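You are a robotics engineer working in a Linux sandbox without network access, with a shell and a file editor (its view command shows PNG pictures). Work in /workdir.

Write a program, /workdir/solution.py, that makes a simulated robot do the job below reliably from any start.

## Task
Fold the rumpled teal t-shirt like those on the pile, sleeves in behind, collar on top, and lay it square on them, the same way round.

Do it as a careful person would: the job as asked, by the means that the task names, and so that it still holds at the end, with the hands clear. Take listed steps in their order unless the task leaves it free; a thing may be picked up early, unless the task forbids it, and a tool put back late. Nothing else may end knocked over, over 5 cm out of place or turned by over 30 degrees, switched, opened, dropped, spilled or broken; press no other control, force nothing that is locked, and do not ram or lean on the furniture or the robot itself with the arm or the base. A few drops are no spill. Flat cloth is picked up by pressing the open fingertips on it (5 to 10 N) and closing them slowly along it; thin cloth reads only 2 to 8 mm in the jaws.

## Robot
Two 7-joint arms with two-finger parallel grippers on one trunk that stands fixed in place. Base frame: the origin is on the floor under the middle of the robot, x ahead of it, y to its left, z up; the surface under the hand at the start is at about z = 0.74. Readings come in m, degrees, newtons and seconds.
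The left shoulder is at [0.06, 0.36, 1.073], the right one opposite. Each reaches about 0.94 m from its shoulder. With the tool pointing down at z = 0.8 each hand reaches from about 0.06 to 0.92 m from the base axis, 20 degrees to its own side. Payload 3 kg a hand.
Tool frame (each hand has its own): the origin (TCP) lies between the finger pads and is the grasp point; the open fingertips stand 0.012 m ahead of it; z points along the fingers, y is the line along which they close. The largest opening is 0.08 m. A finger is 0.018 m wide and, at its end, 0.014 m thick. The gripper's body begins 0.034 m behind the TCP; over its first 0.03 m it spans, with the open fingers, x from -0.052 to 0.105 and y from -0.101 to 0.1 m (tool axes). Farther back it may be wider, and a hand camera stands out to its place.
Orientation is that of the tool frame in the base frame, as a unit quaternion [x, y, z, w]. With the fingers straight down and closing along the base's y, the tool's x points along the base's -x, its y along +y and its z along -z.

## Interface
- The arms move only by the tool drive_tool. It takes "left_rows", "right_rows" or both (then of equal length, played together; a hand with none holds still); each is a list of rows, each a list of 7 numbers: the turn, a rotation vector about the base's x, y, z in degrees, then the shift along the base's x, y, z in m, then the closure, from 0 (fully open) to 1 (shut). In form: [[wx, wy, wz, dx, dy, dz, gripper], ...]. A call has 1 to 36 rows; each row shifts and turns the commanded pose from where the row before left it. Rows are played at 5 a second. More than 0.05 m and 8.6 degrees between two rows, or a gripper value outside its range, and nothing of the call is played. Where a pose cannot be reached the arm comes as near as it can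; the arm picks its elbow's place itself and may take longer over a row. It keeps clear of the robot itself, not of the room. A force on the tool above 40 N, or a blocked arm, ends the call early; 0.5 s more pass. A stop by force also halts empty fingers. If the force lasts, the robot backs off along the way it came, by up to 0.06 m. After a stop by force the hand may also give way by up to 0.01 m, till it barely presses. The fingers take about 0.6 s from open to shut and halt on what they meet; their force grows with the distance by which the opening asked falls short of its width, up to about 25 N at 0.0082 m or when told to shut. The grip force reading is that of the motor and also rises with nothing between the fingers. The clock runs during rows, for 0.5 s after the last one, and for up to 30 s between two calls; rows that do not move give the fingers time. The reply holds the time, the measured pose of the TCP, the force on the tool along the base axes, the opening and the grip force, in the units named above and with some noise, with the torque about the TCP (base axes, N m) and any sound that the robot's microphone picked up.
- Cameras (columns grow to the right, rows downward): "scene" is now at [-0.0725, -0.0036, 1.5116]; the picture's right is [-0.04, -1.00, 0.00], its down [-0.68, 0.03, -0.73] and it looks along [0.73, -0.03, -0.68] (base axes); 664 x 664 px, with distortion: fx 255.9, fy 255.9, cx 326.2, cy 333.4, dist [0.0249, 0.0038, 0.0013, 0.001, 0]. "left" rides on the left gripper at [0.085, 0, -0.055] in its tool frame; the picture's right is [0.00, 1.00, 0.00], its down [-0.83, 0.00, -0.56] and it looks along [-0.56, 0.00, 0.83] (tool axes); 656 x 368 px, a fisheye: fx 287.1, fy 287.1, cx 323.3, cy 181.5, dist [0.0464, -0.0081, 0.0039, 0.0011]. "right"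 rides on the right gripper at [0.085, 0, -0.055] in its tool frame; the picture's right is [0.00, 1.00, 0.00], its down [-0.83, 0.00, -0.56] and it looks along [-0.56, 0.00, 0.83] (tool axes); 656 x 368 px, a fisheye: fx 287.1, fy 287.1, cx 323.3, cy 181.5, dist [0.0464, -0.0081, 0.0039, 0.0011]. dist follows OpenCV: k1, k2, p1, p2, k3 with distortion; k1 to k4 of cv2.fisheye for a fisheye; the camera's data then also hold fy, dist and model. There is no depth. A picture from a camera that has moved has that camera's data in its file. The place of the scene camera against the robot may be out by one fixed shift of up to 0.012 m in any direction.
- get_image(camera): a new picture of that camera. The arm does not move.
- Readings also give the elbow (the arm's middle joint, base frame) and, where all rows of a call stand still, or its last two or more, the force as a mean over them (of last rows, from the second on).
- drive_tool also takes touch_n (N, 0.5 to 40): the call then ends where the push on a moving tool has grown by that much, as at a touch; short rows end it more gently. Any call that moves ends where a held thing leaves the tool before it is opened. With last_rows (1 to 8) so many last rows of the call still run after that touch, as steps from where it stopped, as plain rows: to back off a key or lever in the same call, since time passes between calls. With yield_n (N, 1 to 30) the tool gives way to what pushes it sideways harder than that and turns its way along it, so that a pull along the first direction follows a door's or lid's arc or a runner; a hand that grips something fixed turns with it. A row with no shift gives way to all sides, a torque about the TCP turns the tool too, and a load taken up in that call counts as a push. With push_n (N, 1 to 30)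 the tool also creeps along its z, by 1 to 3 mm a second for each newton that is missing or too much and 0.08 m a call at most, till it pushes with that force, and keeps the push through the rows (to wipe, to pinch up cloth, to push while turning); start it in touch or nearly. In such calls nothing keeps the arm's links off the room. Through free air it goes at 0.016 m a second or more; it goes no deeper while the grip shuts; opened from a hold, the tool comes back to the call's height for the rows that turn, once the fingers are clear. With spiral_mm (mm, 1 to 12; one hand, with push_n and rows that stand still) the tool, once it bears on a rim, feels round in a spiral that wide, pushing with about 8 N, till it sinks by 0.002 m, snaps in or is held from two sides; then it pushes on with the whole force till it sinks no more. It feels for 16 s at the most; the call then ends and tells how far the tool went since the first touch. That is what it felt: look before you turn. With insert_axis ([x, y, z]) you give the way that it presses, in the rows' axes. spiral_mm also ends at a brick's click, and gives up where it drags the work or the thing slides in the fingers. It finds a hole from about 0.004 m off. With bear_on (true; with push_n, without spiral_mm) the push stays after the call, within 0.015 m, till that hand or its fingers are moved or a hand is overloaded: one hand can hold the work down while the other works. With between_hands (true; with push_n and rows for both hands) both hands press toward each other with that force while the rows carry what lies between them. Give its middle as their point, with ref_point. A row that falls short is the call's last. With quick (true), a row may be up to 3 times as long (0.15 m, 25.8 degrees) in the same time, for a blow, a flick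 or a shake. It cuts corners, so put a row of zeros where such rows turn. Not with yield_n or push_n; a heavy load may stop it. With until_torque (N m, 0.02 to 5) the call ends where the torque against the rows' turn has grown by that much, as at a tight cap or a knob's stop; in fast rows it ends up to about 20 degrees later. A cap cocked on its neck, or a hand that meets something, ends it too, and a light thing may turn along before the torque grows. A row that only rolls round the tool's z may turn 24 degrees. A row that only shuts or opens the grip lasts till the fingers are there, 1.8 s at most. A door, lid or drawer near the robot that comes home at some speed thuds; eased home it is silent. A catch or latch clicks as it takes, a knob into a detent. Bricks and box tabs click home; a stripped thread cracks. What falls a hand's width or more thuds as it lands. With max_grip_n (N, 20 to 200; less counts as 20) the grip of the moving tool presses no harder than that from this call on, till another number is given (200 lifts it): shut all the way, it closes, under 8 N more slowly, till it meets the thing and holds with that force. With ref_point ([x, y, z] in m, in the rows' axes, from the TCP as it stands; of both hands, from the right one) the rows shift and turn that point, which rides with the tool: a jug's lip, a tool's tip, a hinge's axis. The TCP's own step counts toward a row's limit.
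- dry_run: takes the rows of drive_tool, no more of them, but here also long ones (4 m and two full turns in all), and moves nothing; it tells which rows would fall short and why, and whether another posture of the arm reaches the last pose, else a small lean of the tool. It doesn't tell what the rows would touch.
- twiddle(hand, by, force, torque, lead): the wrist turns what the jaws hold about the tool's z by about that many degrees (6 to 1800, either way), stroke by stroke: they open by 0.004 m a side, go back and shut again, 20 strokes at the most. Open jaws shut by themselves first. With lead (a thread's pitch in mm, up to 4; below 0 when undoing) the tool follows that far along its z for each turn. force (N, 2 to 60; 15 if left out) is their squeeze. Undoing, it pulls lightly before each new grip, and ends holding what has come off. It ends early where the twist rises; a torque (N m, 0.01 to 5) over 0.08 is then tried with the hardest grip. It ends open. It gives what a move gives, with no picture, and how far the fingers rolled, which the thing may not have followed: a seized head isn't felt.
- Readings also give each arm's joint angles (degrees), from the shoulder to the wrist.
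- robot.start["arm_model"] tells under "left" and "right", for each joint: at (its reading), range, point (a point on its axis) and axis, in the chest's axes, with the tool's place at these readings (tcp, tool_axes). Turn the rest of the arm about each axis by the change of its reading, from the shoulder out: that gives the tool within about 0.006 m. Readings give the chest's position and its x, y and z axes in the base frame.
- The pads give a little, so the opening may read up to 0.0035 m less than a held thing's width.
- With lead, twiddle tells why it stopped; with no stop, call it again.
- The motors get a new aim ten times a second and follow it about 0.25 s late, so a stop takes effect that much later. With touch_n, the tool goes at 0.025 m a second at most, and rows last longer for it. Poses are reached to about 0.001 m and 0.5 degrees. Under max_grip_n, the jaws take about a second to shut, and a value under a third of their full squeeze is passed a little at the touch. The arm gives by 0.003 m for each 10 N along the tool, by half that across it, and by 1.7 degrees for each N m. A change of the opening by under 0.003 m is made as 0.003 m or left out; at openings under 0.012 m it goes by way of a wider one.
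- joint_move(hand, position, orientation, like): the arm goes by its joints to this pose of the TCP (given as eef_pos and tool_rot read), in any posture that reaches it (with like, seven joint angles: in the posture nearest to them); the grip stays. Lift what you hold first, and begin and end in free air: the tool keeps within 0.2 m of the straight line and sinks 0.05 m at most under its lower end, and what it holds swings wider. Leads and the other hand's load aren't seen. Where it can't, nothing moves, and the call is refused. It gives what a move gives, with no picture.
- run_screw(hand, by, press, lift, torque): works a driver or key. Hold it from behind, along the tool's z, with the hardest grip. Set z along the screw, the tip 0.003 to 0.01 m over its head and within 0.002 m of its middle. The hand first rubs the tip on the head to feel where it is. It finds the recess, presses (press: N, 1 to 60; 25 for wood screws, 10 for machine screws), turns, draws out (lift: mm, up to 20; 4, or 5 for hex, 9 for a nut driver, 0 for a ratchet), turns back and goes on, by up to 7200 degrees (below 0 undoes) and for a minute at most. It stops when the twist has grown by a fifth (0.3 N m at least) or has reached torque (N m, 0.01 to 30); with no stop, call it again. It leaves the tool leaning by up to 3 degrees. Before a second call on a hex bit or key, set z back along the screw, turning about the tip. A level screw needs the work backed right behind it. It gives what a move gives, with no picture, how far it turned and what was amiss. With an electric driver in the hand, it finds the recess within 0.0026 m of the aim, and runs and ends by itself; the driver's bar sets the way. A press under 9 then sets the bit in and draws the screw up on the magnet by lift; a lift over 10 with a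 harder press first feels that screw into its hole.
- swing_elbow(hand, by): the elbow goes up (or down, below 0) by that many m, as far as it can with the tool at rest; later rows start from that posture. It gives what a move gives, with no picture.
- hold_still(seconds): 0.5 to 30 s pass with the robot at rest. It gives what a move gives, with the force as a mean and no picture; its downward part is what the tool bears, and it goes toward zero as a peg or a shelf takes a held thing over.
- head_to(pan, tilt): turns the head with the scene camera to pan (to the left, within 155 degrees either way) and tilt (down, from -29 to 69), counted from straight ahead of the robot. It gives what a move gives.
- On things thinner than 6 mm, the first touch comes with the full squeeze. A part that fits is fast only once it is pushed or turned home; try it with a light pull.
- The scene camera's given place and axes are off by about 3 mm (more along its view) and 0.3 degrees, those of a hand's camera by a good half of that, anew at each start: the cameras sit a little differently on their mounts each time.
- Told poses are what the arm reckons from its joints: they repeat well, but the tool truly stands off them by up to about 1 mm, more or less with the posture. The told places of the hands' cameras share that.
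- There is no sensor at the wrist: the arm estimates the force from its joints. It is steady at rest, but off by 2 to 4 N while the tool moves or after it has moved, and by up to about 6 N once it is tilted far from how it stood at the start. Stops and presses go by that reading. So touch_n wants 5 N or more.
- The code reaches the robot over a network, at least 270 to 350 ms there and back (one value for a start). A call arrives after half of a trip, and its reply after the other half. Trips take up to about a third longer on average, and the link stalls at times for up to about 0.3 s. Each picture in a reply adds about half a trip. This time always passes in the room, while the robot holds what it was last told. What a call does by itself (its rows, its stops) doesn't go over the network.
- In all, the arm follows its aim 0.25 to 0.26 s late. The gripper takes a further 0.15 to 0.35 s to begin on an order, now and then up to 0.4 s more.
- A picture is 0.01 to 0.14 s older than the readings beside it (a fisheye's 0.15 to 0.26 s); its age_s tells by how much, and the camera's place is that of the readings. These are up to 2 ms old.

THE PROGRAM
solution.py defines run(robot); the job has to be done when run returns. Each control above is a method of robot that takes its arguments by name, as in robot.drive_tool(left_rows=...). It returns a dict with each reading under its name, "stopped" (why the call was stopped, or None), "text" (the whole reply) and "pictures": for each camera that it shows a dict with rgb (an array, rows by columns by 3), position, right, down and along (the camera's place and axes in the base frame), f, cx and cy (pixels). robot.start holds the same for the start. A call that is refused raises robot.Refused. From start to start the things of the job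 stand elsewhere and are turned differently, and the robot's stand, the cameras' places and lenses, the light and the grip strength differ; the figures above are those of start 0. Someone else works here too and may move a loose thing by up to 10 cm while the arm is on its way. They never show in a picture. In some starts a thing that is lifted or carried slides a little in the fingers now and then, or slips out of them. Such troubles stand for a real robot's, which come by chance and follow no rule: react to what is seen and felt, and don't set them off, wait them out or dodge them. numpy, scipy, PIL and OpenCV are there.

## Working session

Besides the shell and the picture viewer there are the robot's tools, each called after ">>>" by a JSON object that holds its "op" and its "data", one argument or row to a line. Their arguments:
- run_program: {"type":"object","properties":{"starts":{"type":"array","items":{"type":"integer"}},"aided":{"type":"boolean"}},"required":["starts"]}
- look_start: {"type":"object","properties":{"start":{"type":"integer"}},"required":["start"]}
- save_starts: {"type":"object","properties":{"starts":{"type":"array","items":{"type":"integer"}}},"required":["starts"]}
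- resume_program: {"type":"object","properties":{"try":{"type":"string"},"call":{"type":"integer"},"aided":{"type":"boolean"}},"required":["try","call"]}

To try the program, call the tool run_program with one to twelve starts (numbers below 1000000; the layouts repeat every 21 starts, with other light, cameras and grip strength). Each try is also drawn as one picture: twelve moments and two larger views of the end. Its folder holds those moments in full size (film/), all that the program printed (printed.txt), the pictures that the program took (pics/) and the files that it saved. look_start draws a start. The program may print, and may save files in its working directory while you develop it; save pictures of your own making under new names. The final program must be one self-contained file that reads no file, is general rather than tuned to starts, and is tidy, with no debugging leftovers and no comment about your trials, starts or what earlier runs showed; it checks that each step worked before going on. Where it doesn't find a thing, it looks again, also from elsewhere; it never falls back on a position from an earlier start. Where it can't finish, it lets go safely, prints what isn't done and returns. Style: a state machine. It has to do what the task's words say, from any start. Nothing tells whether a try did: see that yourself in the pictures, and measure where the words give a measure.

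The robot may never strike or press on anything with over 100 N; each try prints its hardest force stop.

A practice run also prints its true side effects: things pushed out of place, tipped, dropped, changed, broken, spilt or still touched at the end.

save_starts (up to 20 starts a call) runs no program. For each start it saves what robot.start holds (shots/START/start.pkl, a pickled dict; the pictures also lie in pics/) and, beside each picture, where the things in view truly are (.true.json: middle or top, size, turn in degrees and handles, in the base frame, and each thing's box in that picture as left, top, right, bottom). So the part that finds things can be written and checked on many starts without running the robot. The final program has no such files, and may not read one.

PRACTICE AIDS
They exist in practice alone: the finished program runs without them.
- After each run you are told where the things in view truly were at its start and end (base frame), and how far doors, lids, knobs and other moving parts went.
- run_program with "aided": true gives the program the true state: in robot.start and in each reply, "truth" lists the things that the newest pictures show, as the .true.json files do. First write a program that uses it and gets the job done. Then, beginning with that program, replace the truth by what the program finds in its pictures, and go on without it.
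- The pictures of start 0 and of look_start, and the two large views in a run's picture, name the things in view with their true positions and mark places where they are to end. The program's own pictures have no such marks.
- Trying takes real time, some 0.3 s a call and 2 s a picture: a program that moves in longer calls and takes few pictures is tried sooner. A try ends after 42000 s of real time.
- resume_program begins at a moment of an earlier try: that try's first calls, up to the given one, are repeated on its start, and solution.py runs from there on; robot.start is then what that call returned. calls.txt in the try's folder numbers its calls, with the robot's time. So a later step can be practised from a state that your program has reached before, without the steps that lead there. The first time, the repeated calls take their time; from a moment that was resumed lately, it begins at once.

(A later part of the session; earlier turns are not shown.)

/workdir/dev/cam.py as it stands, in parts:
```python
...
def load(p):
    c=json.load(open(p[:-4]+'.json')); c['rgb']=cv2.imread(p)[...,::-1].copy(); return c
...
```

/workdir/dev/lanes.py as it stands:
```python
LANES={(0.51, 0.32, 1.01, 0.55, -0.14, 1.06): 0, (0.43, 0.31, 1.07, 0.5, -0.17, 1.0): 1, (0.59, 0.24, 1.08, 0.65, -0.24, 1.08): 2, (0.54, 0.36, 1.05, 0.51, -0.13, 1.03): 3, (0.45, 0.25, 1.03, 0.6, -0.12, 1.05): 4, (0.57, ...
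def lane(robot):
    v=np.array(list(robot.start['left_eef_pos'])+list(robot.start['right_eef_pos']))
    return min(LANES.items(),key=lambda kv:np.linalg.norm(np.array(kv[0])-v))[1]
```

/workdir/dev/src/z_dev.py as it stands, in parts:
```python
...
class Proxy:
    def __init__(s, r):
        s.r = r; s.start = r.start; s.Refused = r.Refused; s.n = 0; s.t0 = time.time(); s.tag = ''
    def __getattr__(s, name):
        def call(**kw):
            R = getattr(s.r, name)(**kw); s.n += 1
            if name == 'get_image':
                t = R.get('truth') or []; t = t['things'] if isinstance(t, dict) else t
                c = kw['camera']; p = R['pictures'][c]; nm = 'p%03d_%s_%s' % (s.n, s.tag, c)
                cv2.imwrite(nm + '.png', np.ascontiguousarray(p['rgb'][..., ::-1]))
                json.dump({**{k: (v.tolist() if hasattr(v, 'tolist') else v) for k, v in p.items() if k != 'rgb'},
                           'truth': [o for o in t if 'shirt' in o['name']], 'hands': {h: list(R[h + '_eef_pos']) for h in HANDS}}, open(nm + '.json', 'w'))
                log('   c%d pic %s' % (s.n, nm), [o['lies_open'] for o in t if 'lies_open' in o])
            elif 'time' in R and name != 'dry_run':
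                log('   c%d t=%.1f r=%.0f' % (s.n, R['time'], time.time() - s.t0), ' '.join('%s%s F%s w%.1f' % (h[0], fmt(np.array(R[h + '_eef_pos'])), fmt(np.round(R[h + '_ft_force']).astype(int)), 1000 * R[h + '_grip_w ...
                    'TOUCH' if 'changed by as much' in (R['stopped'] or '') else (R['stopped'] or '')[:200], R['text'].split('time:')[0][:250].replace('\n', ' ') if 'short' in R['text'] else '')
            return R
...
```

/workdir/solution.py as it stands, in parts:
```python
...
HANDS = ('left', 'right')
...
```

```bash
cd /workdir; ls runs/007_start0 runs/006_start0 | head -40; f=$(ls runs/006_start0/p*left*.json | head -1); python3 -c "
import json,sys
d=json.load(open('$f')); print({k:(v if k!='truth' else '...') for k,v in d.items()})"; cat dev/fake2.py; cat dev/vary.py; cat dev/build.sh; cat runs/008_start0/calls.txt
```

```text
runs/006_start0:
calls.txt
film
film.png
log.txt
pics
printed.txt
solution.py

runs/007_start0:
calls.txt
film
film.png
log.txt
pics
printed.txt
solution.py
"""kinematic stand-in with scripted silhouettes: crashes, row limits, reach, clearances"""
import pickle,sys,numpy as np,os,json,glob,cv2,time
from scipy.spatial.transform import Rotation as Rot
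sys.path.insert(0,'/workdir/dev')
from cam import load
SRC=sys.argv[1]
class Fake:
    class Refused(Exception): pass
    def __init__(s,k,ns):
        s.ns=ns; s.k=k
        s.start=pickle.load(open(f'/workdir/shots/{k}/start.pkl','rb')); s.st=dict(s.start); s.st['stopped']=None; s.st['text']='time:'
        s.first=load(glob.glob(f'/workdir/runs/005_start{k}/p01*.png')[0]); s.npic=0; s.rel={}; s.job=None; s.said=set()
        s.yaw={h:0.0 for h in ('left','right')}
    def hold_still(s,seconds): s.st['time']+=seconds+.35; return dict(s.st)
    def get_image(s,camera):
        s.st['time']+=0.45; s.npic+=1
        if s.npic==1: return {**s.st,'pictures':{camera:s.first}}
        return {**s.st,'pictures':{camera:{**s.first,'fake':1,'cam':camera}}}
    def warn(s,what,*a):
        key=(what,s.state,a[0])
        if key not in s.said: s.said.add(key); print('  ',s.k,s.state,what,*a)
    def drive_tool(s,**kw):
        ns=s.ns; J=s.job; cur={}
        for h in ('left','right'): cur[h]=[np.array(s.st[h+'_eef_pos']),Rot.from_quat(s.st[h+'_tool_rot'])]
        n=len(kw.get('left_rows') or kw['right_rows']); assert 1<=n<=36; stop=None
        for i in range(n):
            P={}
            for h in cur:
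                rows=kw.get(h+'_rows')
                if rows:
                    assert len(rows)==n; r=rows[i]
                    assert np.linalg.norm(r[:3])<=8.6 and np.linalg.norm(r[3:6])<=0.05 and 0<=r[6]<=1,r
                    cur[h][0]=cur[h][0]+r[3:6]; cur[h][1]=Rot.from_rotvec(r[:3],degrees=True)*cur[h][1]
                    if s.st[h+'_grip_width']<0.005 and r[6]<0.99: s.rel[h]=cur[h][0][:2].copy()
                    s.st[h+'_grip_width']=max(0.004,0.08*(1-r[6]))
                p,R=cur[h]
                if 'touch_n' in kw and i==5 and p[2]>1: stop='the force changed by as much'
                if 'touch_n' in kw and p[2]<0.755 and rows: p[2]=0.755; stop='the force changed by as much'
                ax=R.apply([0,0,1]); lean=np.degrees(np.arccos(min(1,-ax[2])))*ax[:2]/max(1e-9,np.linalg.norm(ax[:2]))
                yaw=ns['bearing']((ns['leaning'](lean).inv()*R).apply([-1,0,0])); s.yaw[h]+=ns['wrap'](yaw-s.yaw[h])
                P[h]=q=ns['pose'](p[:2],p[2],s.yaw[h],lean)
                if not rows: continue
                sp=ns['stretch'](h,q)
                if sp>0.708: s.warn('REACH',h,round(sp,3),np.round(q,3))
                if not -205<ns['SIDE'][h]*(q[3]-ns['heading'](h,q[:2]))<115: s.warn('YAW',h,np.round(q,3))
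                body=p+R.apply([[x,y,z] for x,y in((.105,.03),(.105,-.03),(-.04,.1),(-.04,-.1),(.03,.1),(.03,-.1)) for z in (-.034,)]+[[x,y,-.2] for x,y in((.07,0),(-.07,0),(0,.07),(0,-.07))])
                if J and J.near:
                    if (body[body[:,0]>J.near-0.03][:,2]<0.743).any(): s.warn('TABLE',h,np.round(q,3),round(body[:,2].min(),3))
                    if ((body[:,0]<J.near+0.0)&(body[:,1]>J.pile.centre[1]+0.05)).any(): s.warn('DOOR',h,np.round(q,3))
                    if not J.clear_of_pile(q): s.warn('PILE',h,np.round(q,3))
            if not ns['apart'](P): s.warn('CLOSE','',np.round(P['left'],2),np.round(P['right'],2))
            s.st['time']+=0.2
            if stop: break
        for h in cur: s.st[h+'_eef_pos']=cur[h][0].tolist(); s.st[h+'_tool_rot']=cur[h][1].as_quat().tolist()
        s.st['time']+=0.9; s.st['stopped']=stop
        return dict(s.st)
def scripted(f,ns):
    J=f.job; H=ns['HALF_SHIRT']; whole=np.vstack([H,H[::-1]*[-1,1]]); lo=ns['left_of']; tw=ns['towards']
    if f.state=='trail':
        a=J.arms.aim[J.lead][:2]; d=tw(a,np.array([J.near+0.06,J.middle-0.19*ns['SIDE'][J.lead]])); L=0.36 if J.trailed<1+f.k%2 else 0.46
        return [np.array([a,a+d*L/2+lo(d)*.06,a+d*L,a+d*L/2-lo(d)*.06])]
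    if f.prev=='spread':
        h='left' if f.k//2%2 else 'right'; a,b=f.rel[h],f.rel[ns['OTHER'][h]]
        A,B=np.array([.141,.394]),np.array([-.232,.124]); d=tw(A,B); loc=np.c_[(whole-A)@d,(whole-A)@lo(d)]
        e=tw(a,b); n=lo(e)*-np.sign(lo(e)[0]); out=[]
        for sg in (1,-1):
            Q=loc*[1,sg]; C=[]
            for p,q in zip(Q,np.roll(Q,-1,0)):
                if p[1]>=0: C.append(p)
                if p[1]*q[1]<0: C.append(p+(q-p)*p[1]/(p[1]-q[1]))
            C=np.array(C); out.append(a+C[:,:1]*e+C[:,1:]*n)
        return out
    if f.prev=='fold_far_side' or f.state=='fold_far_side':
        sl=J.sleeve_hand; e=ns['SIDE'][sl]; c=max(J.near+0.225,0.76); y=f.rel.get(sl,np.zeros(2))[1]+e*0.124
        w=whole.copy(); w[:,0]=np.minimum(w[:,0],0.0925)
        return [np.c_[c+w[:,0],y-e*w[:,1]]]
    e=J.collar_way; hy=f.hem=(f.rel['right' if e>0 else 'left'][1]-e*0.014) if f.prev=='fold_near_side' else f.hem; x=max(J.near+0.003,0.55)+0.0925
    w=whole.copy(); w[:,0]=np.clip(w[:,0],-0.0925,0.0925)
    if f.prev=='fold_in_half': w[:,1]=np.minimum(w[:,1],0.222)
    return [np.c_[x+w[:,0],hy+e*(0.408-w[:,1])]]
os.makedirs('/tmp/fk',exist_ok=True); os.chdir('/tmp/fk')
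for k in map(int,sys.argv[2:]):
    ns={}; exec(compile(open(SRC).read(),'solution.py','exec'),ns); f=Fake(k,ns); f.state=f.prev=None
    TV=ns['TopView']; init=TV.__init__
    def fake_init(self,picture,z):
        init(self,picture,z)
        if 'fake' not in picture or f.state in('verify','lay_on_pile'): return
        self.teal&=ns['GRID'][...,1]>f.job.left-0.01; m=np.zeros(self.teal.shape,np.uint8)
        for P in scripted(f,ns): cv2.fillPoly(m,[np.round(ns['to_cells'](P)[:,::-1]).astype(np.int32)],1)
        self.teal|=m>0; self.orange&=m==0
        if picture['cam']=='scene' and f.k%3==0 and f.flips==1: self.orange|=m>0
    TV.__init__=fake_init; f.flips=0
    DJ=ns['DevJob']; note=DJ.note
    def nt(s,*w):
        f.job=s
        if w[0]=='state':
            if f.state not in('inspect','choose'): f.prev=f.state
            f.state=w[1]; f.flips+=w[1]=='fold_far_side'
        note(s,*w)
    DJ.note=nt; t=time.process_time(); ns['run'](f); print(k,'time %.0f'%f.st['time'],'cpu %.1f'%(time.process_time()-t),f.state)
    os.system(f'cp log.txt log{k}.txt')
def vary(k):
    G = globals()
    V = dict(TIME_LIMIT=215, FLIP=k%3!=1, BISECT=bool(k % 2), HEM_NARROWER=(0, 0.012)[k // 2 % 2], PACKET_OPENING=(0.05, 0.035, 0.065)[k % 3], PACKET_LEAN=(30, 10)[k // 6 % 2])
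    G.update(V); log('lane', k, V)
cd /workdir/dev; cat src/a_base.py src/b_vision.py src/c_arms.py src/d_job.py src/z_dev.py lanes.py vary.py > ../solution.py
1 2.3 s drive_tool
2 2.7 s get_imagels: cannot access 'runs/006_start0/p*left*.json': No such file or directory
Traceback (most recent call last):
  File "<string>", line 3, in <module>
    d=json.load(open('')); print({k:(v if k!='truth' else '...') for k,v in d.items()})
                ~~~~^^^^
FileNotFoundError: [Errno 2] No such file or directory: ''
```

```bash
cd /workdir; f=$(ls runs/005_start0/p01*.json | head -1); python3 -c "
import json,sys
d=json.load(open('$f')); print({k:(v if k!='truth' else '...') for k,v in d.items()})"; python3 -c "
import pickle
d=pickle.load(open('shots/0/start.pkl','rb')); print(list(d)); print({k:(v if k!='rgb' else v.shape) for k,v in d['pictures']['scene'].items()})"; grep -n "json.dump" -B6 -A3 runs/005_start0/solution.py | head -40; cat dev/cam.py
```

```text
{'position': [0.6043, 0.0673, 1.1652], 'right': [-0.003, 1.0, 0.0007], 'down': [0.8977, 0.0025, 0.4405], 'along': [0.4405, 0.0019, -0.8977], 'f': 287.1, 'cx': 323.3, 'cy': 181.5, 'fy': 287.1, 'dist': [0.0464, -0.0081, 0.0039, 0.0011], 'model': 'fisheye', 'age_s': 0.221, 'truth': '...', 'call': 3, 'hands': {'left': [0.681, 0.0681, 1.0992], 'right': [0.5191, -0.313, 1.0]}}
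['stopped', 'text', 'time', 'left_eef_pos', 'left_tool_rot', 'left_ft_force', 'left_torque', 'left_grip_width', 'left_grasp_force', 'left_joint angles', 'left_elbow', 'right_eef_pos', 'right_tool_rot', 'right_ft_force', 'right_torque', 'right_grip_width', 'right_grasp_force', 'right_joint angles', 'right_elbow', 'chest position', 'chest axes', 'head pan, tilt', 'pictures', 'arm_model']
{'position': array([-0.0725, -0.0036,  1.5116]), 'right': array([-0.0397, -0.9992,  0.    ]), 'down': array([-0.6823,  0.0271, -0.7305]), 'along': array([ 0.73  , -0.029 , -0.6829]), 'f': 255.9, 'cx': 326.2, 'cy': 333.4, 'fy': 255.9, 'dist': array([0.0249, 0.0038, 0.0013, 0.001 , 0.    ]), 'model': 'radial', 'age_s': 0.021, 'rgb': (664, 664, 3)}
86-    def pic(s,c,tag=''):
87-        r=s.r.get_image(camera=c); s.calls+=1
88-        p=r['pictures'][c]; s.n+=1
89-        t=r.get('truth') or []; t=t['things'] if isinstance(t,dict) else t
90-        name='p%02d_%s_%s'%(s.n,tag,c)
91-        cv2.imwrite(name+'.png',p['rgb'][...,::-1])
92:        json.dump({**{k:(v.tolist() if hasattr(v,'tolist') else v) for k,v in p.items() if k!='rgb'},'truth':[o for o in t if 'shirt' in o['name']],'call':s.calls,
93-                   'hands':{h:s.pos(h).tolist() for h in HANDS}},open(name+'.json','w'))
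94-        return p
95-def project(c, P):
import numpy as np, cv2
def project(c, P):
    P=np.asarray(P,float); d=P-np.asarray(c['position'])
    x=d@np.asarray(c['right']); y=d@np.asarray(c['down']); z=d@np.asarray(c['along'])
    k=np.asarray(c['dist'])
    if c['model']=='fisheye':
        r=np.hypot(x,y)+1e-12; th=np.arctan2(r,z); t2=th*th
        td=th*(1+t2*(k[0]+t2*(k[1]+t2*(k[2]+t2*k[3]))))
        u=x/r*td; v=y/r*td
    else:
        z=np.maximum(z,1e-3); a=x/z;b=y/z;r2=a*a+b*b
        g=1+r2*(k[0]+r2*(k[1]+r2*k[4]))
        u=a*g+2*k[2]*a*b+k[3]*(r2+2*a*a); v=b*g+k[2]*(r2+2*b*b)+2*k[3]*a*b
    return np.stack([c['cx']+c['f']*u,c['cy']+c['fy']*v],-1)
def ortho(c,z=0.74,x0=0.35,x1=1.15,y0=-0.45,y1=0.8,res=0.002):
    xs=np.arange(x1,x0,-res); ys=np.arange(y1,y0,-res)
    X,Y=np.meshgrid(xs,ys,indexing='ij')
    uv=project(c,np.stack([X,Y,np.full_like(X,z)],-1)).astype(np.float32)
    return cv2.remap(np.ascontiguousarray(c['rgb']),uv[...,0],uv[...,1],cv2.INTER_CUBIC)
def grid(im,x1=1.15,y1=0.8,res=0.002,step=0.1):
    im=im.copy();H,W=im.shape[:2]
    for x in np.arange(-1,2,step):
        r=int(round((x1-x)/res))
        if 0<=r<H:
            im[r,::4]=(255,255,0); cv2.putText(im,'%.2f'%x,(2,r-2),0,0.35,(255,0,0),1)
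    for y in np.arange(-1,2,step):
        c=int(round((y1-y)/res))
        if 0<=c<W:
            im[::4,c]=(255,255,0); cv2.putText(im,'%.2f'%y,(c+2,10),0,0.35,(255,0,0),1)
    return im
def save(p,im): cv2.imwrite(p,im[...,::-1])
import json,glob,os
def load(p):
    c=json.load(open(p[:-4]+'.json')); c['rgb']=cv2.imread(p)[...,::-1].copy(); return c
def tile(ims,n,size=None):
    if size: ims=[cv2.resize(i,(int(i.shape[1]*size/i.shape[0]),size),interpolation=cv2.INTER_AREA if size<i.shape[0] else cv2.INTER_CUBIC) for i in ims]
    H=max(i.shape[0] for i in ims);W=max(i.shape[1] for i in ims)
    out=np.zeros((H*((len(ims)+n-1)//n),W*n,3),np.uint8)
    for k,i in enumerate(ims): out[k//n*H:k//n*H+i.shape[0],k%n*W:k%n*W+i.shape[1]]=i
    return out
```

```bash
cd /workdir/dev; python3 - <<'E'
p='src/z_dev.py'; s=open(p).read()
s=s.replace("s.tag = ''\n","s.tag = ''; s.last = r.start\n")
s=s.replace("{h: list(R[h + '_eef_pos']) for h in HANDS}}","{h: list(map(float, s.last[h + '_eef_pos'])) for h in HANDS}}")
s=s.replace("            elif 'time' in R and name != 'dry_run':\n","            elif 'time' in R and name != 'dry_run':\n                s.last = R\n")
open(p,'w').write(s)
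p='fake2.py'; s=open(p).read()
s=s.replace("return {**s.st,'pictures':{camera:s.first}}","return {'text':'','stopped':None,'pictures':{camera:s.first}}").replace("return {**s.st,'pictures':{camera:{**s.first","return {'text':'','stopped':None,'pictures':{camera:{**s.first")
open(p,'w').write(s)
E
sh build.sh; python3 fake2.py /workdir/solution.py 0 1 7; grep -l Traceback /tmp/fk/log*.txt
```

```text
   0 fold_in_half CLOSE  [  0.74  -0.12   0.83 -40.    14.55 -12.21   0.  ] [ 0.59 -0.12  0.83 50.   12.21 14.55  0.  ]
0 time 161 cpu 3.3 verify
1 time 154 cpu 2.8 verify
   7 fold_in_half CLOSE  [  0.74  -0.12   0.8  -55.    10.26 -14.45   0.  ] [ 0.59 -0.12  0.8  50.   12.21 14.55  0.  ]
   7 fold_in_half REACH left 0.711 [  0.743  -0.145   0.778 -40.     14.555 -12.213   0.   ]
7 time 156 cpu 2.9 verify
```

>>> {"op": "run_program", "data": {
  "starts": [0,1,2,3,4,5,6,7,8,9,10,11],
  "aided": true
}}

```text
start 0: the program ran to its end; ended at 129 s after 44 calls; force stops 0; side effects: none; picture: runs/009_start0/film.png
truly, at the start (base frame, m): teal school t-shirt middle [0.711, 0.084, 0.766], its own corners (two of the hem, then the upper outer ends) [[0.727, 0.074, 0.741], [0.704, 0.137, 0.741], [0.689, 0.176, 0.745], [0.763, 0.0, 0.741]], the middle of its top edge [0.731, 0.197, 0.741], 24% lying open; suede brush middle [0.583, -0.375, 0.76], turned 0.0 degrees; folded school t-shirt middle [0.801, 0.487, 0.771], turned -89.0 degrees; folded school t-shirt middle [0.799, 0.49, 0.75], turned -91.0 degrees; dubbin pot middle [0.533, -0.47, 0.762], turned -80.0 degrees
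truly, at the end (base frame, m): teal school t-shirt middle [0.783, 0.073, 0.746], its own corners (two of the hem, then the upper outer ends) [[0.842, -0.124, 0.749], [0.677, -0.158, 0.745], [0.566, 0.179, 0.745], [0.754, 0.169, 0.759]], the middle of its top edge [0.814, 0.265, 0.742], 72% lying open; suede brush middle [0.583, -0.375, 0.76], turned 0.0 degrees; dubbin pot middle [0.533, -0.47, 0.762], turned -80.0 degrees; bootlace box middle [0.633, -0.47, 0.755], turned -5.0 degrees; label feeder middle [0.794, -0.44, 0.777], turned -90.0 degrees; small brown carton left bottom flap middle [0.541, -0.645, 0.748], turned to 0.0 degrees (shut 90.0, open 0.0); small brown carton left wall middle [0.623, -0.645, 0.748], turned to 2.0 degrees (shut 90.0, open 0.0); small brown carton left top flap middle [0.705, -0.645, 0.748], turned to 0.0 degrees (shut 90.0, open 0.0); small brown carton front bottom flap middle [0.537, -0.68, 0.742], turned to 0.0 degrees (shut 90.0, open 0.0); small brown carton middle [0.623, -0.68, 0.742], turned -90.0 degrees
truly, parts that move: small brown carton left bottom flap turns from 90 (shut) to 0 (open) degrees: 0 at the start, 0 to 0 on the way, 0 at the end; small brown carton left wall turns from 90 (shut) to 0 (open) degrees: 2 at the start, 2 to 2 on the way, 2 at the end; small brown carton front bottom flap turns from 90 (shut) to 0 (open) degrees: 0 at the start, 0 to 0 on the way, 0 at the end; small brown carton left top flap turns from 90 (shut) to 0 (open) degrees: 0 at the start, 0 to 0 on the way, 0 at the end

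start 1: the program ran to its end; ended at 149 s after 50 calls; force stops 0; side effects: none; picture: runs/009_start1/film.png
truly, at the start (base frame, m): teal school t-shirt middle [0.69, 0.098, 0.766], its own corners (two of the hem, then the upper outer ends) [[0.703, 0.085, 0.741], [0.696, 0.151, 0.741], [0.691, 0.193, 0.745], [0.72, 0.004, 0.741]], the middle of its top edge [0.737, 0.203, 0.741], 24% lying open; suede brush middle [0.533, -0.325, 0.76], turned 0.0 degrees; dubbin pot middle [0.483, -0.42, 0.762], turned -80.0 degrees; bootlace box middle [0.583, -0.42, 0.755], turned -5.0 degrees; label feeder middle [0.744, -0.39, 0.777], turned -90.0 degrees
truly, at the end (base frame, m): teal school t-shirt middle [0.798, -0.012, 0.748], its own corners (two of the hem, then the upper outer ends) [[0.713, 0.032, 0.756], [0.93, 0.175, 0.742], [0.626, 0.138, 0.748], [0.864, -0.275, 0.741]], the middle of its top edge [0.677, -0.117, 0.742], 60% lying open; suede brush middle [0.533, -0.325, 0.76], turned 0.0 degrees; dubbin pot middle [0.483, -0.42, 0.762], turned -80.0 degrees; bootlace box middle [0.583, -0.42, 0.755], turned -5.0 degrees; label feeder middle [0.744, -0.39, 0.777], turned -90.0 degrees; small brown carton left bottom flap middle [0.49, -0.595, 0.748], turned to 0.0 degrees (shut 90.0, open 0.0); small brown carton left wall middle [0.573, -0.595, 0.748], turned to 2.0 degrees (shut 90.0, open 0.0); small brown carton front bottom flap middle [0.486, -0.63, 0.742], turned to 0.0 degrees (shut 90.0, open 0.0); small brown carton left top flap middle [0.655, -0.595, 0.748], turned to 0.0 degrees (shut 90.0, open 0.0); small brown carton middle [0.573, -0.63, 0.742], turned -90.0 degrees; small brown carton front top flap middle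 [0.659, -0.63, 0.742], turned to 0.0 degrees (shut 90.0, open 0.0)
truly, parts that move: small brown carton left bottom flap turns from 90 (shut) to 0 (open) degrees: 0 at the start, 0 to 0 on the way, 0 at the end; small brown carton left wall turns from 90 (shut) to 0 (open) degrees: 2 at the start, 2 to 2 on the way, 2 at the end; small brown carton front bottom flap turns from 90 (shut) to 0 (open) degrees: 0 at the start, 0 to 0 on the way, 0 at the end; small brown carton left top flap turns from 90 (shut) to 0 (open) degrees: 0 at the start, 0 to 0 on the way, 0 at the end; small brown carton front top flap turns from 90 (shut) to 0 (open) degrees: 0 at the start, 0 to 0 on the way, 0 at the end

start 2: the program ran to its end; ended at 132 s after 48 calls; force stops 0; side effects: none; picture: runs/009_start2/film.png
truly, at the start (base frame, m): teal school t-shirt middle [0.709, -0.014, 0.766], its own corners (two of the hem, then the upper outer ends) [[0.724, -0.025, 0.741], [0.707, 0.04, 0.741], [0.695, 0.08, 0.745], [0.753, -0.102, 0.741]], the middle of its top edge [0.739, 0.097, 0.741], 24% lying open; suede brush middle [0.533, -0.425, 0.76], turned 0.0 degrees; folded school t-shirt middle [0.751, 0.437, 0.771], turned -89.0 degrees; label feeder middle [0.744, -0.49, 0.777], turned -90.0 degrees; folded school t-shirt middle [0.749, 0.44, 0.75], turned -91.0 degrees; bootlace box middle [0.583, -0.52, 0.755], turned -5.0 degrees
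truly, at the end (base frame, m): teal school t-shirt middle [0.67, 0.009, 0.746], its own corners (two of the hem, then the upper outer ends) [[0.585, 0.032, 0.75], [0.736, 0.272, 0.747], [0.494, 0.102, 0.707], [0.737, -0.22, 0.75]], the middle of its top edge [0.583, -0.127, 0.742], 60% lying open; suede brush middle [0.533, -0.425, 0.76], turned 0.0 degrees; dubbin pot middle [0.483, -0.52, 0.762], turned -80.0 degrees; bootlace box middle [0.583, -0.52, 0.755], turned -5.0 degrees; label feeder middle [0.744, -0.49, 0.777], turned -90.0 degrees; small brown carton left bottom flap middle [0.49, -0.695, 0.748], turned to 0.0 degrees (shut 90.0, open 0.0); small brown carton left wall middle [0.573, -0.695, 0.748], turned to 2.0 degrees (shut 90.0, open 0.0)
truly, parts that move: small brown carton left bottom flap turns from 90 (shut) to 0 (open) degrees: 0 at the start, 0 to 0 on the way, 0 at the end; small brown carton left wall turns from 90 (shut) to 0 (open) degrees: 2 at the start, 2 to 2 on the way, 2 at the end

start 3: the program ran to its end; ended at 161 s after 53 calls; force stops 0; side effects: none; picture: runs/009_start3/film.png
truly, at the start (base frame, m): teal school t-shirt middle [0.695, 0.164, 0.766], its own corners (two of the hem, then the upper outer ends) [[0.714, 0.165, 0.741], [0.66, 0.204, 0.741], [0.625, 0.228, 0.745], [0.785, 0.124, 0.741]], the middle of its top edge [0.648, 0.269, 0.741], 24% lying open; suede brush middle [0.533, -0.325, 0.76], turned 0.0 degrees; dubbin pot middle [0.483, -0.42, 0.762], turned -80.0 degrees; folded school t-shirt middle [0.751, 0.537, 0.771], turned -89.0 degrees; bootlace box middle [0.583, -0.42, 0.755], turned -5.0 degrees; folded school t-shirt middle [0.749, 0.54, 0.75], turned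 -91.0 degrees; label feeder middle [0.744, -0.39, 0.777], turned -90.0 degrees
truly, at the end (base frame, m): teal school t-shirt middle [0.785, 0.015, 0.748], its own corners (two of the hem, then the upper outer ends) [[0.687, 0.012, 0.742], [0.873, -0.227, 0.751], [0.584, -0.08, 0.748], [0.923, 0.222, 0.752]], the middle of its top edge [0.698, 0.151, 0.742], 60% lying open; suede brush middle [0.533, -0.325, 0.76], turned 0.0 degrees; dubbin pot middle [0.483, -0.42, 0.762], turned -80.0 degrees; bootlace box middle [0.583, -0.42, 0.755], turned -5.0 degrees; label feeder middle [0.744, -0.39, 0.777], turned -90.0 degrees; small brown carton left bottom flap middle [0.49, -0.595, 0.748], turned to 0.0 degrees (shut 90.0, open 0.0); small brown carton left wall middle [0.573, -0.595, 0.748], turned to 2.0 degrees (shut 90.0, open 0.0); small brown carton front bottom flap middle [0.486, -0.63, 0.742], turned to 0.0 degrees (shut 90.0, open 0.0); small brown carton left top flap middle [0.655, -0.595, 0.748], turned to 0.0 degrees (shut 90.0, open 0.0); small brown carton middle [0.573, -0.63, 0.742], turned -90.0 degrees; small brown carton front top flap middle [0.659, -0.63, 0.742], turned to 0.0 degrees (shut 90.0, open 0.0)
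truly, parts that move: small brown carton left bottom flap turns from 90 (shut) to 0 (open) degrees: 0 at the start, 0 to 0 on the way, 0 at the end; small brown carton left wall turns from 90 (shut) to 0 (open) degrees: 2 at the start, 2 to 2 on the way, 2 at the end; small brown carton front bottom flap turns from 90 (shut) to 0 (open) degrees: 0 at the start, 0 to 0 on the way, 0 at the end; small brown carton left top flap turns from 90 (shut) to 0 (open) degrees: 0 at the start, 0 to 0 on the way, 0 at the end; small brown carton front top flap turns from 90 (shut) to 0 (open) degrees: 0 at the start, 0 to 0 on the way, 0 at the end

start 4: the program ran to its end; ended at 199 s after 67 calls; force stops 0; side effects: none; picture: runs/009_start4/film.png
truly, at the start (base frame, m): teal school t-shirt middle [0.669, 0.072, 0.766], its own corners (two of the hem, then the upper outer ends) [[0.683, 0.059, 0.741], [0.675, 0.125, 0.741], [0.669, 0.167, 0.745], [0.701, -0.021, 0.741]], the middle of its top edge [0.714, 0.178, 0.741], 24% lying open; suede brush middle [0.533, -0.325, 0.76], turned 0.0 degrees; label feeder middle [0.744, -0.39, 0.777], turned -90.0 degrees; bootlace box middle [0.583, -0.42, 0.755], turned -5.0 degrees; dubbin pot middle [0.483, -0.42, 0.762], turned -80.0 degrees
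truly, at the end (base frame, m): teal school t-shirt middle [0.783, 0.082, 0.746], its own corners (two of the hem, then the upper outer ends) [[0.693, 0.105, 0.75], [0.844, 0.349, 0.757], [0.569, 0.165, 0.745], [0.909, -0.139, 0.77]], the middle of its top edge [0.694, -0.063, 0.742], 65% lying open; suede brush middle [0.533, -0.325, 0.76], turned 0.0 degrees; dubbin pot middle [0.483, -0.42, 0.762], turned -80.0 degrees; bootlace box middle [0.583, -0.42, 0.755], turned -5.0 degrees; label feeder middle [0.744, -0.39, 0.777], turned -90.0 degrees; small brown carton left bottom flap middle [0.49, -0.595, 0.748], turned to 0.0 degrees (shut 90.0, open 0.0); small brown carton left wall middle [0.573, -0.595, 0.748], turned to 2.0 degrees (shut 90.0, open 0.0); small brown carton front bottom flap middle [0.486, -0.63, 0.742], turned to 0.0 degrees (shut 90.0, open 0.0); small brown carton left top flap middle [0.655, -0.595, 0.748], turned to 0.0 degrees (shut 90.0, open 0.0); small brown carton middle [0.573, -0.63, 0.742], turned -90.0 degrees; small brown carton front top flap middle [0.659, -0.63, 0.742], turned to 0.0 degrees (shut 90.0, open 0.0)
truly, parts that move: small brown carton left bottom flap turns from 90 (shut) to 0 (open) degrees: 0 at the start, 0 to 0 on the way, 0 at the end; small brown carton left wall turns from 90 (shut) to 0 (open) degrees: 2 at the start, 2 to 2 on the way, 2 at the end; small brown carton front bottom flap turns from 90 (shut) to 0 (open) degrees: 0 at the start, 0 to 0 on the way, 0 at the end; small brown carton left top flap turns from 90 (shut) to 0 (open) degrees: 0 at the start, 0 to 0 on the way, 0 at the end; small brown carton front top flap turns from 90 (shut) to 0 (open) degrees: 0 at the start, 0 to 0 on the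 way, 0 at the end; arcade door turns from 0 (shut) to 100 (open) degrees: 0 at the start, 0 to 0 on the way, 0 at the end

start 5: the program ran to its end; ended at 129 s after 44 calls; force stops 0; side effects: none; picture: runs/009_start5/film.png
truly, at the start (base frame, m): teal school t-shirt middle [0.658, 0.116, 0.766], its own corners (two of the hem, then the upper outer ends) [[0.676, 0.11, 0.741], [0.64, 0.166, 0.741], [0.616, 0.201, 0.745], [0.727, 0.045, 0.741]], the middle of its top edge [0.653, 0.231, 0.741], 24% lying open; folded school t-shirt middle [0.751, 0.487, 0.771], turned -89.0 degrees; suede brush middle [0.533, -0.375, 0.76], turned 0.0 degrees; folded school t-shirt middle [0.749, 0.49, 0.75], turned -91.0 degrees; dubbin pot middle [0.483, -0.47, 0.762], turned -80.0 degrees; bootlace box middle [0.583, -0.47, 0.755], turned -5.0 degrees; label feeder middle [0.744, -0.44, 0.777], turned -90.0 degrees
truly, at the end (base frame, m): teal school t-shirt middle [0.742, 0.059, 0.748], its own corners (two of the hem, then the upper outer ends) [[0.81, -0.132, 0.75], [0.642, -0.174, 0.744], [0.523, 0.167, 0.746], [0.714, 0.15, 0.752]], the middle of its top edge [0.781, 0.224, 0.742], 68% lying open; suede brush middle [0.533, -0.375, 0.76], turned 0.0 degrees; dubbin pot middle [0.483, -0.47, 0.762], turned -80.0 degrees; bootlace box middle [0.583, -0.47, 0.755], turned -5.0 degrees; label feeder middle [0.744, -0.44, 0.777], turned -90.0 degrees; small brown carton left bottom flap middle [0.49, -0.645, 0.748], turned to 0.0 degrees (shut 90.0, open 0.0); small brown carton left wall middle [0.573, -0.645, 0.748], turned to 2.0 degrees (shut 90.0, open 0.0); small brown carton left top flap middle [0.655, -0.645, 0.748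], turned to 0.0 degrees (shut 90.0, open 0.0); small brown carton front bottom flap middle [0.486, -0.68, 0.742], turned to 0.0 degrees (shut 90.0, open 0.0); small brown carton middle [0.573, -0.68, 0.742], turned -90.0 degrees
truly, parts that move: small brown carton left bottom flap turns from 90 (shut) to 0 (open) degrees: 0 at the start, 0 to 0 on the way, 0 at the end; small brown carton left wall turns from 90 (shut) to 0 (open) degrees: 2 at the start, 2 to 2 on the way, 2 at the end; small brown carton left top flap turns from 90 (shut) to 0 (open) degrees: 0 at the start, 0 to 0 on the way, 0 at the end; small brown carton front bottom flap turns from 90 (shut) to 0 (open) degrees: 0 at the start, 0 to 0 on the way, 0 at the end

start 6: the program ran to its end; ended at 132 s after 45 calls; force stops 1, the hardest at 40 N; side effects: none; picture: runs/009_start6/film.png
truly, at the start (base frame, m): teal school t-shirt middle [0.727, 0.164, 0.766], its own corners (two of the hem, then the upper outer ends) [[0.744, 0.157, 0.741], [0.714, 0.216, 0.741], [0.695, 0.254, 0.745], [0.788, 0.087, 0.741]], the middle of its top edge [0.734, 0.279, 0.741], 24% lying open; suede brush middle [0.583, -0.325, 0.76], turned 0.0 degrees; label feeder middle [0.794, -0.39, 0.777], turned -90.0 degrees; bootlace box middle [0.633, -0.42, 0.755], turned -5.0 degrees; folded school t-shirt middle [0.801, 0.537, 0.771], turned -89.0 degrees; dubbin pot middle [0.533, -0.42, 0.762], turned -80.0 degrees
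truly, at the end (base frame, m): teal school t-shirt middle [0.807, -0.001, 0.746], its own corners (two of the hem, then the upper outer ends) [[0.718, -0.014, 0.755], [0.852, -0.25, 0.758], [0.596, -0.091, 0.747], [0.965, 0.196, 0.742]], the middle of its top edge [0.713, 0.142, 0.742], 65% lying open; suede brush middle [0.583, -0.325, 0.76], turned 0.0 degrees; dubbin pot middle [0.533, -0.42, 0.762], turned -80.0 degrees; bootlace box middle [0.633, -0.42, 0.755], turned -5.0 degrees; label feeder middle [0.794, -0.39, 0.777], turned -90.0 degrees; small brown carton left bottom flap middle [0.541, -0.595, 0.748], turned to 0.0 degrees (shut 90.0, open 0.0); small brown carton left wall middle [0.623, -0.595, 0.748], turned to 2.0 degrees (shut 90.0, open 0.0); small brown carton front bottom flap middle [0.537, -0.63, 0.742], turned to 0.0 degrees (shut 90.0, open 0.0); small brown carton left top flap middle [0.705, -0.595, 0.748], turned to 0.0 degrees (shut 90.0, open 0.0); small brown carton middle [0.623, -0.63, 0.742], turned -90.0 degrees; small brown carton front top flap middle [0.709, -0.63, 0.742], turned to 0.0 degrees (shut 90.0, open 0.0)
truly, parts that move: small brown carton left bottom flap turns from 90 (shut) to 0 (open) degrees: 0 at the start, 0 to 0 on the way, 0 at the end; small brown carton left wall turns from 90 (shut) to 0 (open) degrees: 2 at the start, 2 to 2 on the way, 2 at the end; small brown carton front bottom flap turns from 90 (shut) to 0 (open) degrees: 0 at the start, 0 to 0 on the way, 0 at the end; small brown carton left top flap turns from 90 (shut) to 0 (open) degrees: 0 at the start, 0 to 0 on the way, 0 at the end; small brown carton front top flap turns from 90 (shut) to 0 (open) degrees: 0 at the start, 0 to 0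 on the way, 0 at the end; arcade door turns from 0 (shut) to 100 (open) degrees: 0 at the start, 0 to 0 on the way, 0 at the end

start 7: the program ran to its end; ended at 150 s after 52 calls; force stops 0; side effects: none; picture: runs/009_start7/film.png
truly, at the start (base frame, m): teal school t-shirt middle [0.712, -0.005, 0.766], its own corners (two of the hem, then the upper outer ends) [[0.73, -0.011, 0.741], [0.693, 0.045, 0.741], [0.669, 0.08, 0.745], [0.782, -0.075, 0.741]], the middle of its top edge [0.705, 0.11, 0.741], 24% lying open; suede brush middle [0.583, -0.425, 0.76], turned 0.0 degrees; folded school t-shirt middle [0.801, 0.437, 0.771], turned -89.0 degrees; dubbin pot middle [0.533, -0.52, 0.762], turned -80.0 degrees; bootlace box middle [0.633, -0.52, 0.755], turned -5.0 degrees; folded school t-shirt middle [0.799, 0.44, 0.75], turned -91.0 degrees; label feeder middle [0.794, -0.49, 0.777], turned -90.0 degrees
truly, at the end (base frame, m): teal school t-shirt middle [0.81, 0.05, 0.747], its own corners (two of the hem, then the upper outer ends) [[0.901, -0.224, 0.75], [0.69, -0.024, 0.756], [0.835, 0.287, 0.745], [0.645, -0.024, 0.751]], the middle of its top edge [0.753, 0.199, 0.742], 53% lying open; suede brush middle [0.583, -0.425, 0.76], turned 0.0 degrees; dubbin pot middle [0.533, -0.52, 0.762], turned -80.0 degrees; bootlace box middle [0.633, -0.52, 0.755], turned -5.0 degrees; label feeder middle [0.794, -0.49, 0.777], turned -90.0 degrees; small brown carton left bottom flap middle [0.54, -0.695, 0.748], turned to 0.0 degrees (shut 90.0, open 0.0); small brown carton left wall middle [0.623, -0.695, 0.748], turned to 2.0 degrees (shut 90.0, open 0.0)
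truly, parts that move: small brown carton left bottom flap turns from 90 (shut) to 0 (open) degrees: 0 at the start, 0 to 0 on the way, 0 at the end; small brown carton left wall turns from 90 (shut) to 0 (open) degrees: 2 at the start, 2 to 2 on the way, 2 at the end

start 8: the program ran to its end; ended at 140 s after 49 calls; force stops 0; side effects: none; picture: runs/009_start8/film.png
truly, at the start (base frame, m): teal school t-shirt middle [0.687, -0.037, 0.766], its own corners (two of the hem, then the upper outer ends) [[0.703, -0.047, 0.741], [0.679, 0.016, 0.741], [0.663, 0.055, 0.745], [0.74, -0.12, 0.741]], the middle of its top edge [0.704, 0.076, 0.741], 24% lying open; suede brush middle [0.533, -0.425, 0.76], turned 0.0 degrees; folded school t-shirt middle [0.751, 0.437, 0.771], turned -89.0 degrees; folded school t-shirt middle [0.749, 0.44, 0.75], turned -91.0 degrees; bootlace box middle [0.583, -0.52, 0.755], turned -5.0 degrees; dubbin pot middle [0.483, -0.52, 0.762], turned -80.0 degrees; label feeder middle [0.744, -0.49, 0.777], turned -90.0 degrees
truly, at the end (base frame, m): teal school t-shirt middle [0.625, 0.065, 0.747], its own corners (two of the hem, then the upper outer ends) [[0.634, -0.197, 0.742], [0.536, -0.001, 0.75], [0.643, 0.32, 0.759], [0.494, -0.06, 0.711]], the middle of its top edge [0.536, 0.188, 0.742], 51% lying open; suede brush middle [0.533, -0.425, 0.76], turned 0.0 degrees; dubbin pot middle [0.483, -0.52, 0.762], turned -80.0 degrees; bootlace box middle [0.583, -0.52, 0.755], turned -5.0 degrees; label feeder middle [0.744, -0.49, 0.777], turned -90.0 degrees; small brown carton left bottom flap middle [0.49, -0.695, 0.748], turned to 0.0 degrees (shut 90.0, open 0.0); small brown carton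 left wall middle [0.573, -0.695, 0.748], turned to 2.0 degrees (shut 90.0, open 0.0)
truly, parts that move: small brown carton left bottom flap turns from 90 (shut) to 0 (open) degrees: 0 at the start, 0 to 0 on the way, 0 at the end; small brown carton left wall turns from 90 (shut) to 0 (open) degrees: 2 at the start, 2 to 2 on the way, 2 at the end; arcade door turns from 0 (shut) to 100 (open) degrees: 0 at the start, 0 to 0 on the way, 0 at the end

start 9: the program ran to its end; ended at 154 s after 55 calls; force stops 0; side effects: none; picture: runs/009_start9/film.png
truly, at the start (base frame, m): teal school t-shirt middle [0.655, 0.017, 0.766], its own corners (two of the hem, then the upper outer ends) [[0.673, 0.013, 0.741], [0.631, 0.065, 0.741], [0.604, 0.097, 0.745], [0.731, -0.046, 0.741]], the middle of its top edge [0.637, 0.131, 0.741], 24% lying open; folded school t-shirt middle [0.751, 0.437, 0.771], turned -89.0 degrees; suede brush middle [0.533, -0.425, 0.76], turned 0.0 degrees; folded school t-shirt middle [0.749, 0.44, 0.75], turned -91.0 degrees; dubbin pot middle [0.483, -0.52, 0.762], turned -80.0 degrees; bootlace box middle [0.583, -0.52, 0.755], turned -5.0 degrees
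truly, at the end (base frame, m): teal school t-shirt middle [0.597, 0.004, 0.741], its own corners (two of the hem, then the upper outer ends) [[0.634, -0.266, 0.742], [0.502, -0.032, 0.748], [0.654, 0.269, 0.749], [0.503, -0.117, 0.66]], the middle of its top edge [0.498, 0.124, 0.723], 48% lying open; suede brush middle [0.533, -0.425, 0.76], turned 0.0 degrees; dubbin pot middle [0.483, -0.52, 0.762], turned -80.0 degrees; bootlace box middle [0.583, -0.52, 0.755], turned -5.0 degrees; label feeder middle [0.744, -0.49, 0.777], turned -90.0 degrees; small brown carton left bottom flap middle [0.49, -0.695, 0.748], turned to 0.0 degrees (shut 90.0, open 0.0); small brown carton left wall middle [0.573, -0.695, 0.748], turned to 2.0 degrees (shut 90.0, open 0.0)
truly, parts that move: small brown carton left bottom flap turns from 90 (shut) to 0 (open) degrees: 0 at the start, 0 to 0 on the way, 0 at the end; small brown carton left wall turns from 90 (shut) to 0 (open) degrees: 2 at the start, 2 to 2 on the way, 2 at the end; arcade door turns from 0 (shut) to 100 (open) degrees: 0 at the start, 0 to 0 on the way, 0 at the end; small brown carton left top flap turns from 90 (shut) to 0 (open) degrees: 0 at the start, 0 to 0 on the way, 0 at the end

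start 10: the program ran to its end; ended at 169 s after 60 calls; force stops 0; side effects: none; picture: runs/009_start10/film.png
truly, at the start (base frame, m): teal school t-shirt middle [0.711, -0.034, 0.766], its own corners (two of the hem, then the upper outer ends) [[0.726, -0.045, 0.741], [0.711, 0.02, 0.741], [0.7, 0.061, 0.745], [0.753, -0.123, 0.741]], the middle of its top edge [0.744, 0.076, 0.741], 24% lying open; suede brush middle [0.583, -0.425, 0.76], turned 0.0 degrees; label feeder middle [0.794, -0.49, 0.777], turned -90.0 degrees; bootlace box middle [0.633, -0.52, 0.755], turned -5.0 degrees; dubbin pot middle [0.533, -0.52, 0.762], turned -80.0 degrees
truly, at the end (base frame, m): teal school t-shirt middle [0.669, 0.108, 0.754], its own corners (two of the hem, then the upper outer ends) [[0.579, -0.055, 0.753], [0.644, 0.026, 0.779], [0.644, 0.188, 0.758], [0.7, 0.158, 0.761]], the middle of its top edge [0.653, 0.265, 0.742], 35% lying open; suede brush middle [0.583, -0.425, 0.76], turned 0.0 degrees; dubbin pot middle [0.533, -0.52, 0.762], turned -80.0 degrees; bootlace box middle [0.633, -0.52, 0.755], turned -5.0 degrees; label feeder middle [0.794, -0.49, 0.777], turned -90.0 degrees; small brown carton left bottom flap middle [0.54, -0.695, 0.748], turned to 0.0 degrees (shut 90.0, open 0.0); small brown carton left wall middle [0.623, -0.695, 0.748], turned to 2.0 degrees (shut 90.0, open 0.0)
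truly, parts that move: small brown carton left bottom flap turns from 90 (shut) to 0 (open) degrees: 0 at the start, 0 to 0 on the way, 0 at the end; small brown carton left wall turns from 90 (shut) to 0 (open) degrees: 2 at the start, 2 to 2 on the way, 2 at the end

start 11: the program ran to its end; ended at 127 s after 44 calls; force stops 0; side effects: none; picture: runs/009_start11/film.png
truly, at the start (base frame, m): teal school t-shirt middle [0.703, 0.033, 0.766], its own corners (two of the hem, then the upper outer ends) [[0.718, 0.022, 0.741], [0.703, 0.087, 0.741], [0.693, 0.128, 0.745], [0.744, -0.057, 0.741]], the middle of its top edge [0.737, 0.143, 0.741], 24% lying open; suede brush middle [0.583, -0.425, 0.76], turned 0.0 degrees; label feeder middle [0.794, -0.49, 0.777], turned -90.0 degrees; bootlace box middle [0.633, -0.52, 0.755], turned -5.0 degrees; dubbin pot middle [0.533, -0.52, 0.762], turned -80.0 degrees
truly, at the end (base frame, m): teal school t-shirt middle [0.783, -0.021, 0.749], its own corners (two of the hem, then the upper outer ends) [[0.825, 0.166, 0.751], [0.697, 0.205, 0.742], [0.576, -0.14, 0.741], [0.756, -0.121, 0.75]], the middle of its top edge [0.84, -0.177, 0.742], 63% lying open; suede brush middle [0.583, -0.425, 0.76], turned 0.0 degrees; dubbin pot middle [0.533, -0.52, 0.762], turned -80.0 degrees; bootlace box middle [0.633, -0.52, 0.755], turned -5.0 degrees; label feeder middle [0.794, -0.49, 0.777], turned -90.0 degrees; small brown carton left bottom flap middle [0.54, -0.695, 0.748], turned to 0.0 degrees (shut 90.0, open 0.0); small brown carton left wall middle [0.623, -0.695, 0.748], turned to 2.0 degrees (shut 90.0, open 0.0)
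truly, parts that move: small brown carton left bottom flap turns from 90 (shut) to 0 (open) degrees: 0 at the start, 0 to 0 on the way, 0 at the end; small brown carton left wall turns from 90 (shut) to 0 (open) degrees: 2 at the start, 2 to 2 on the way, 2 at the end
```

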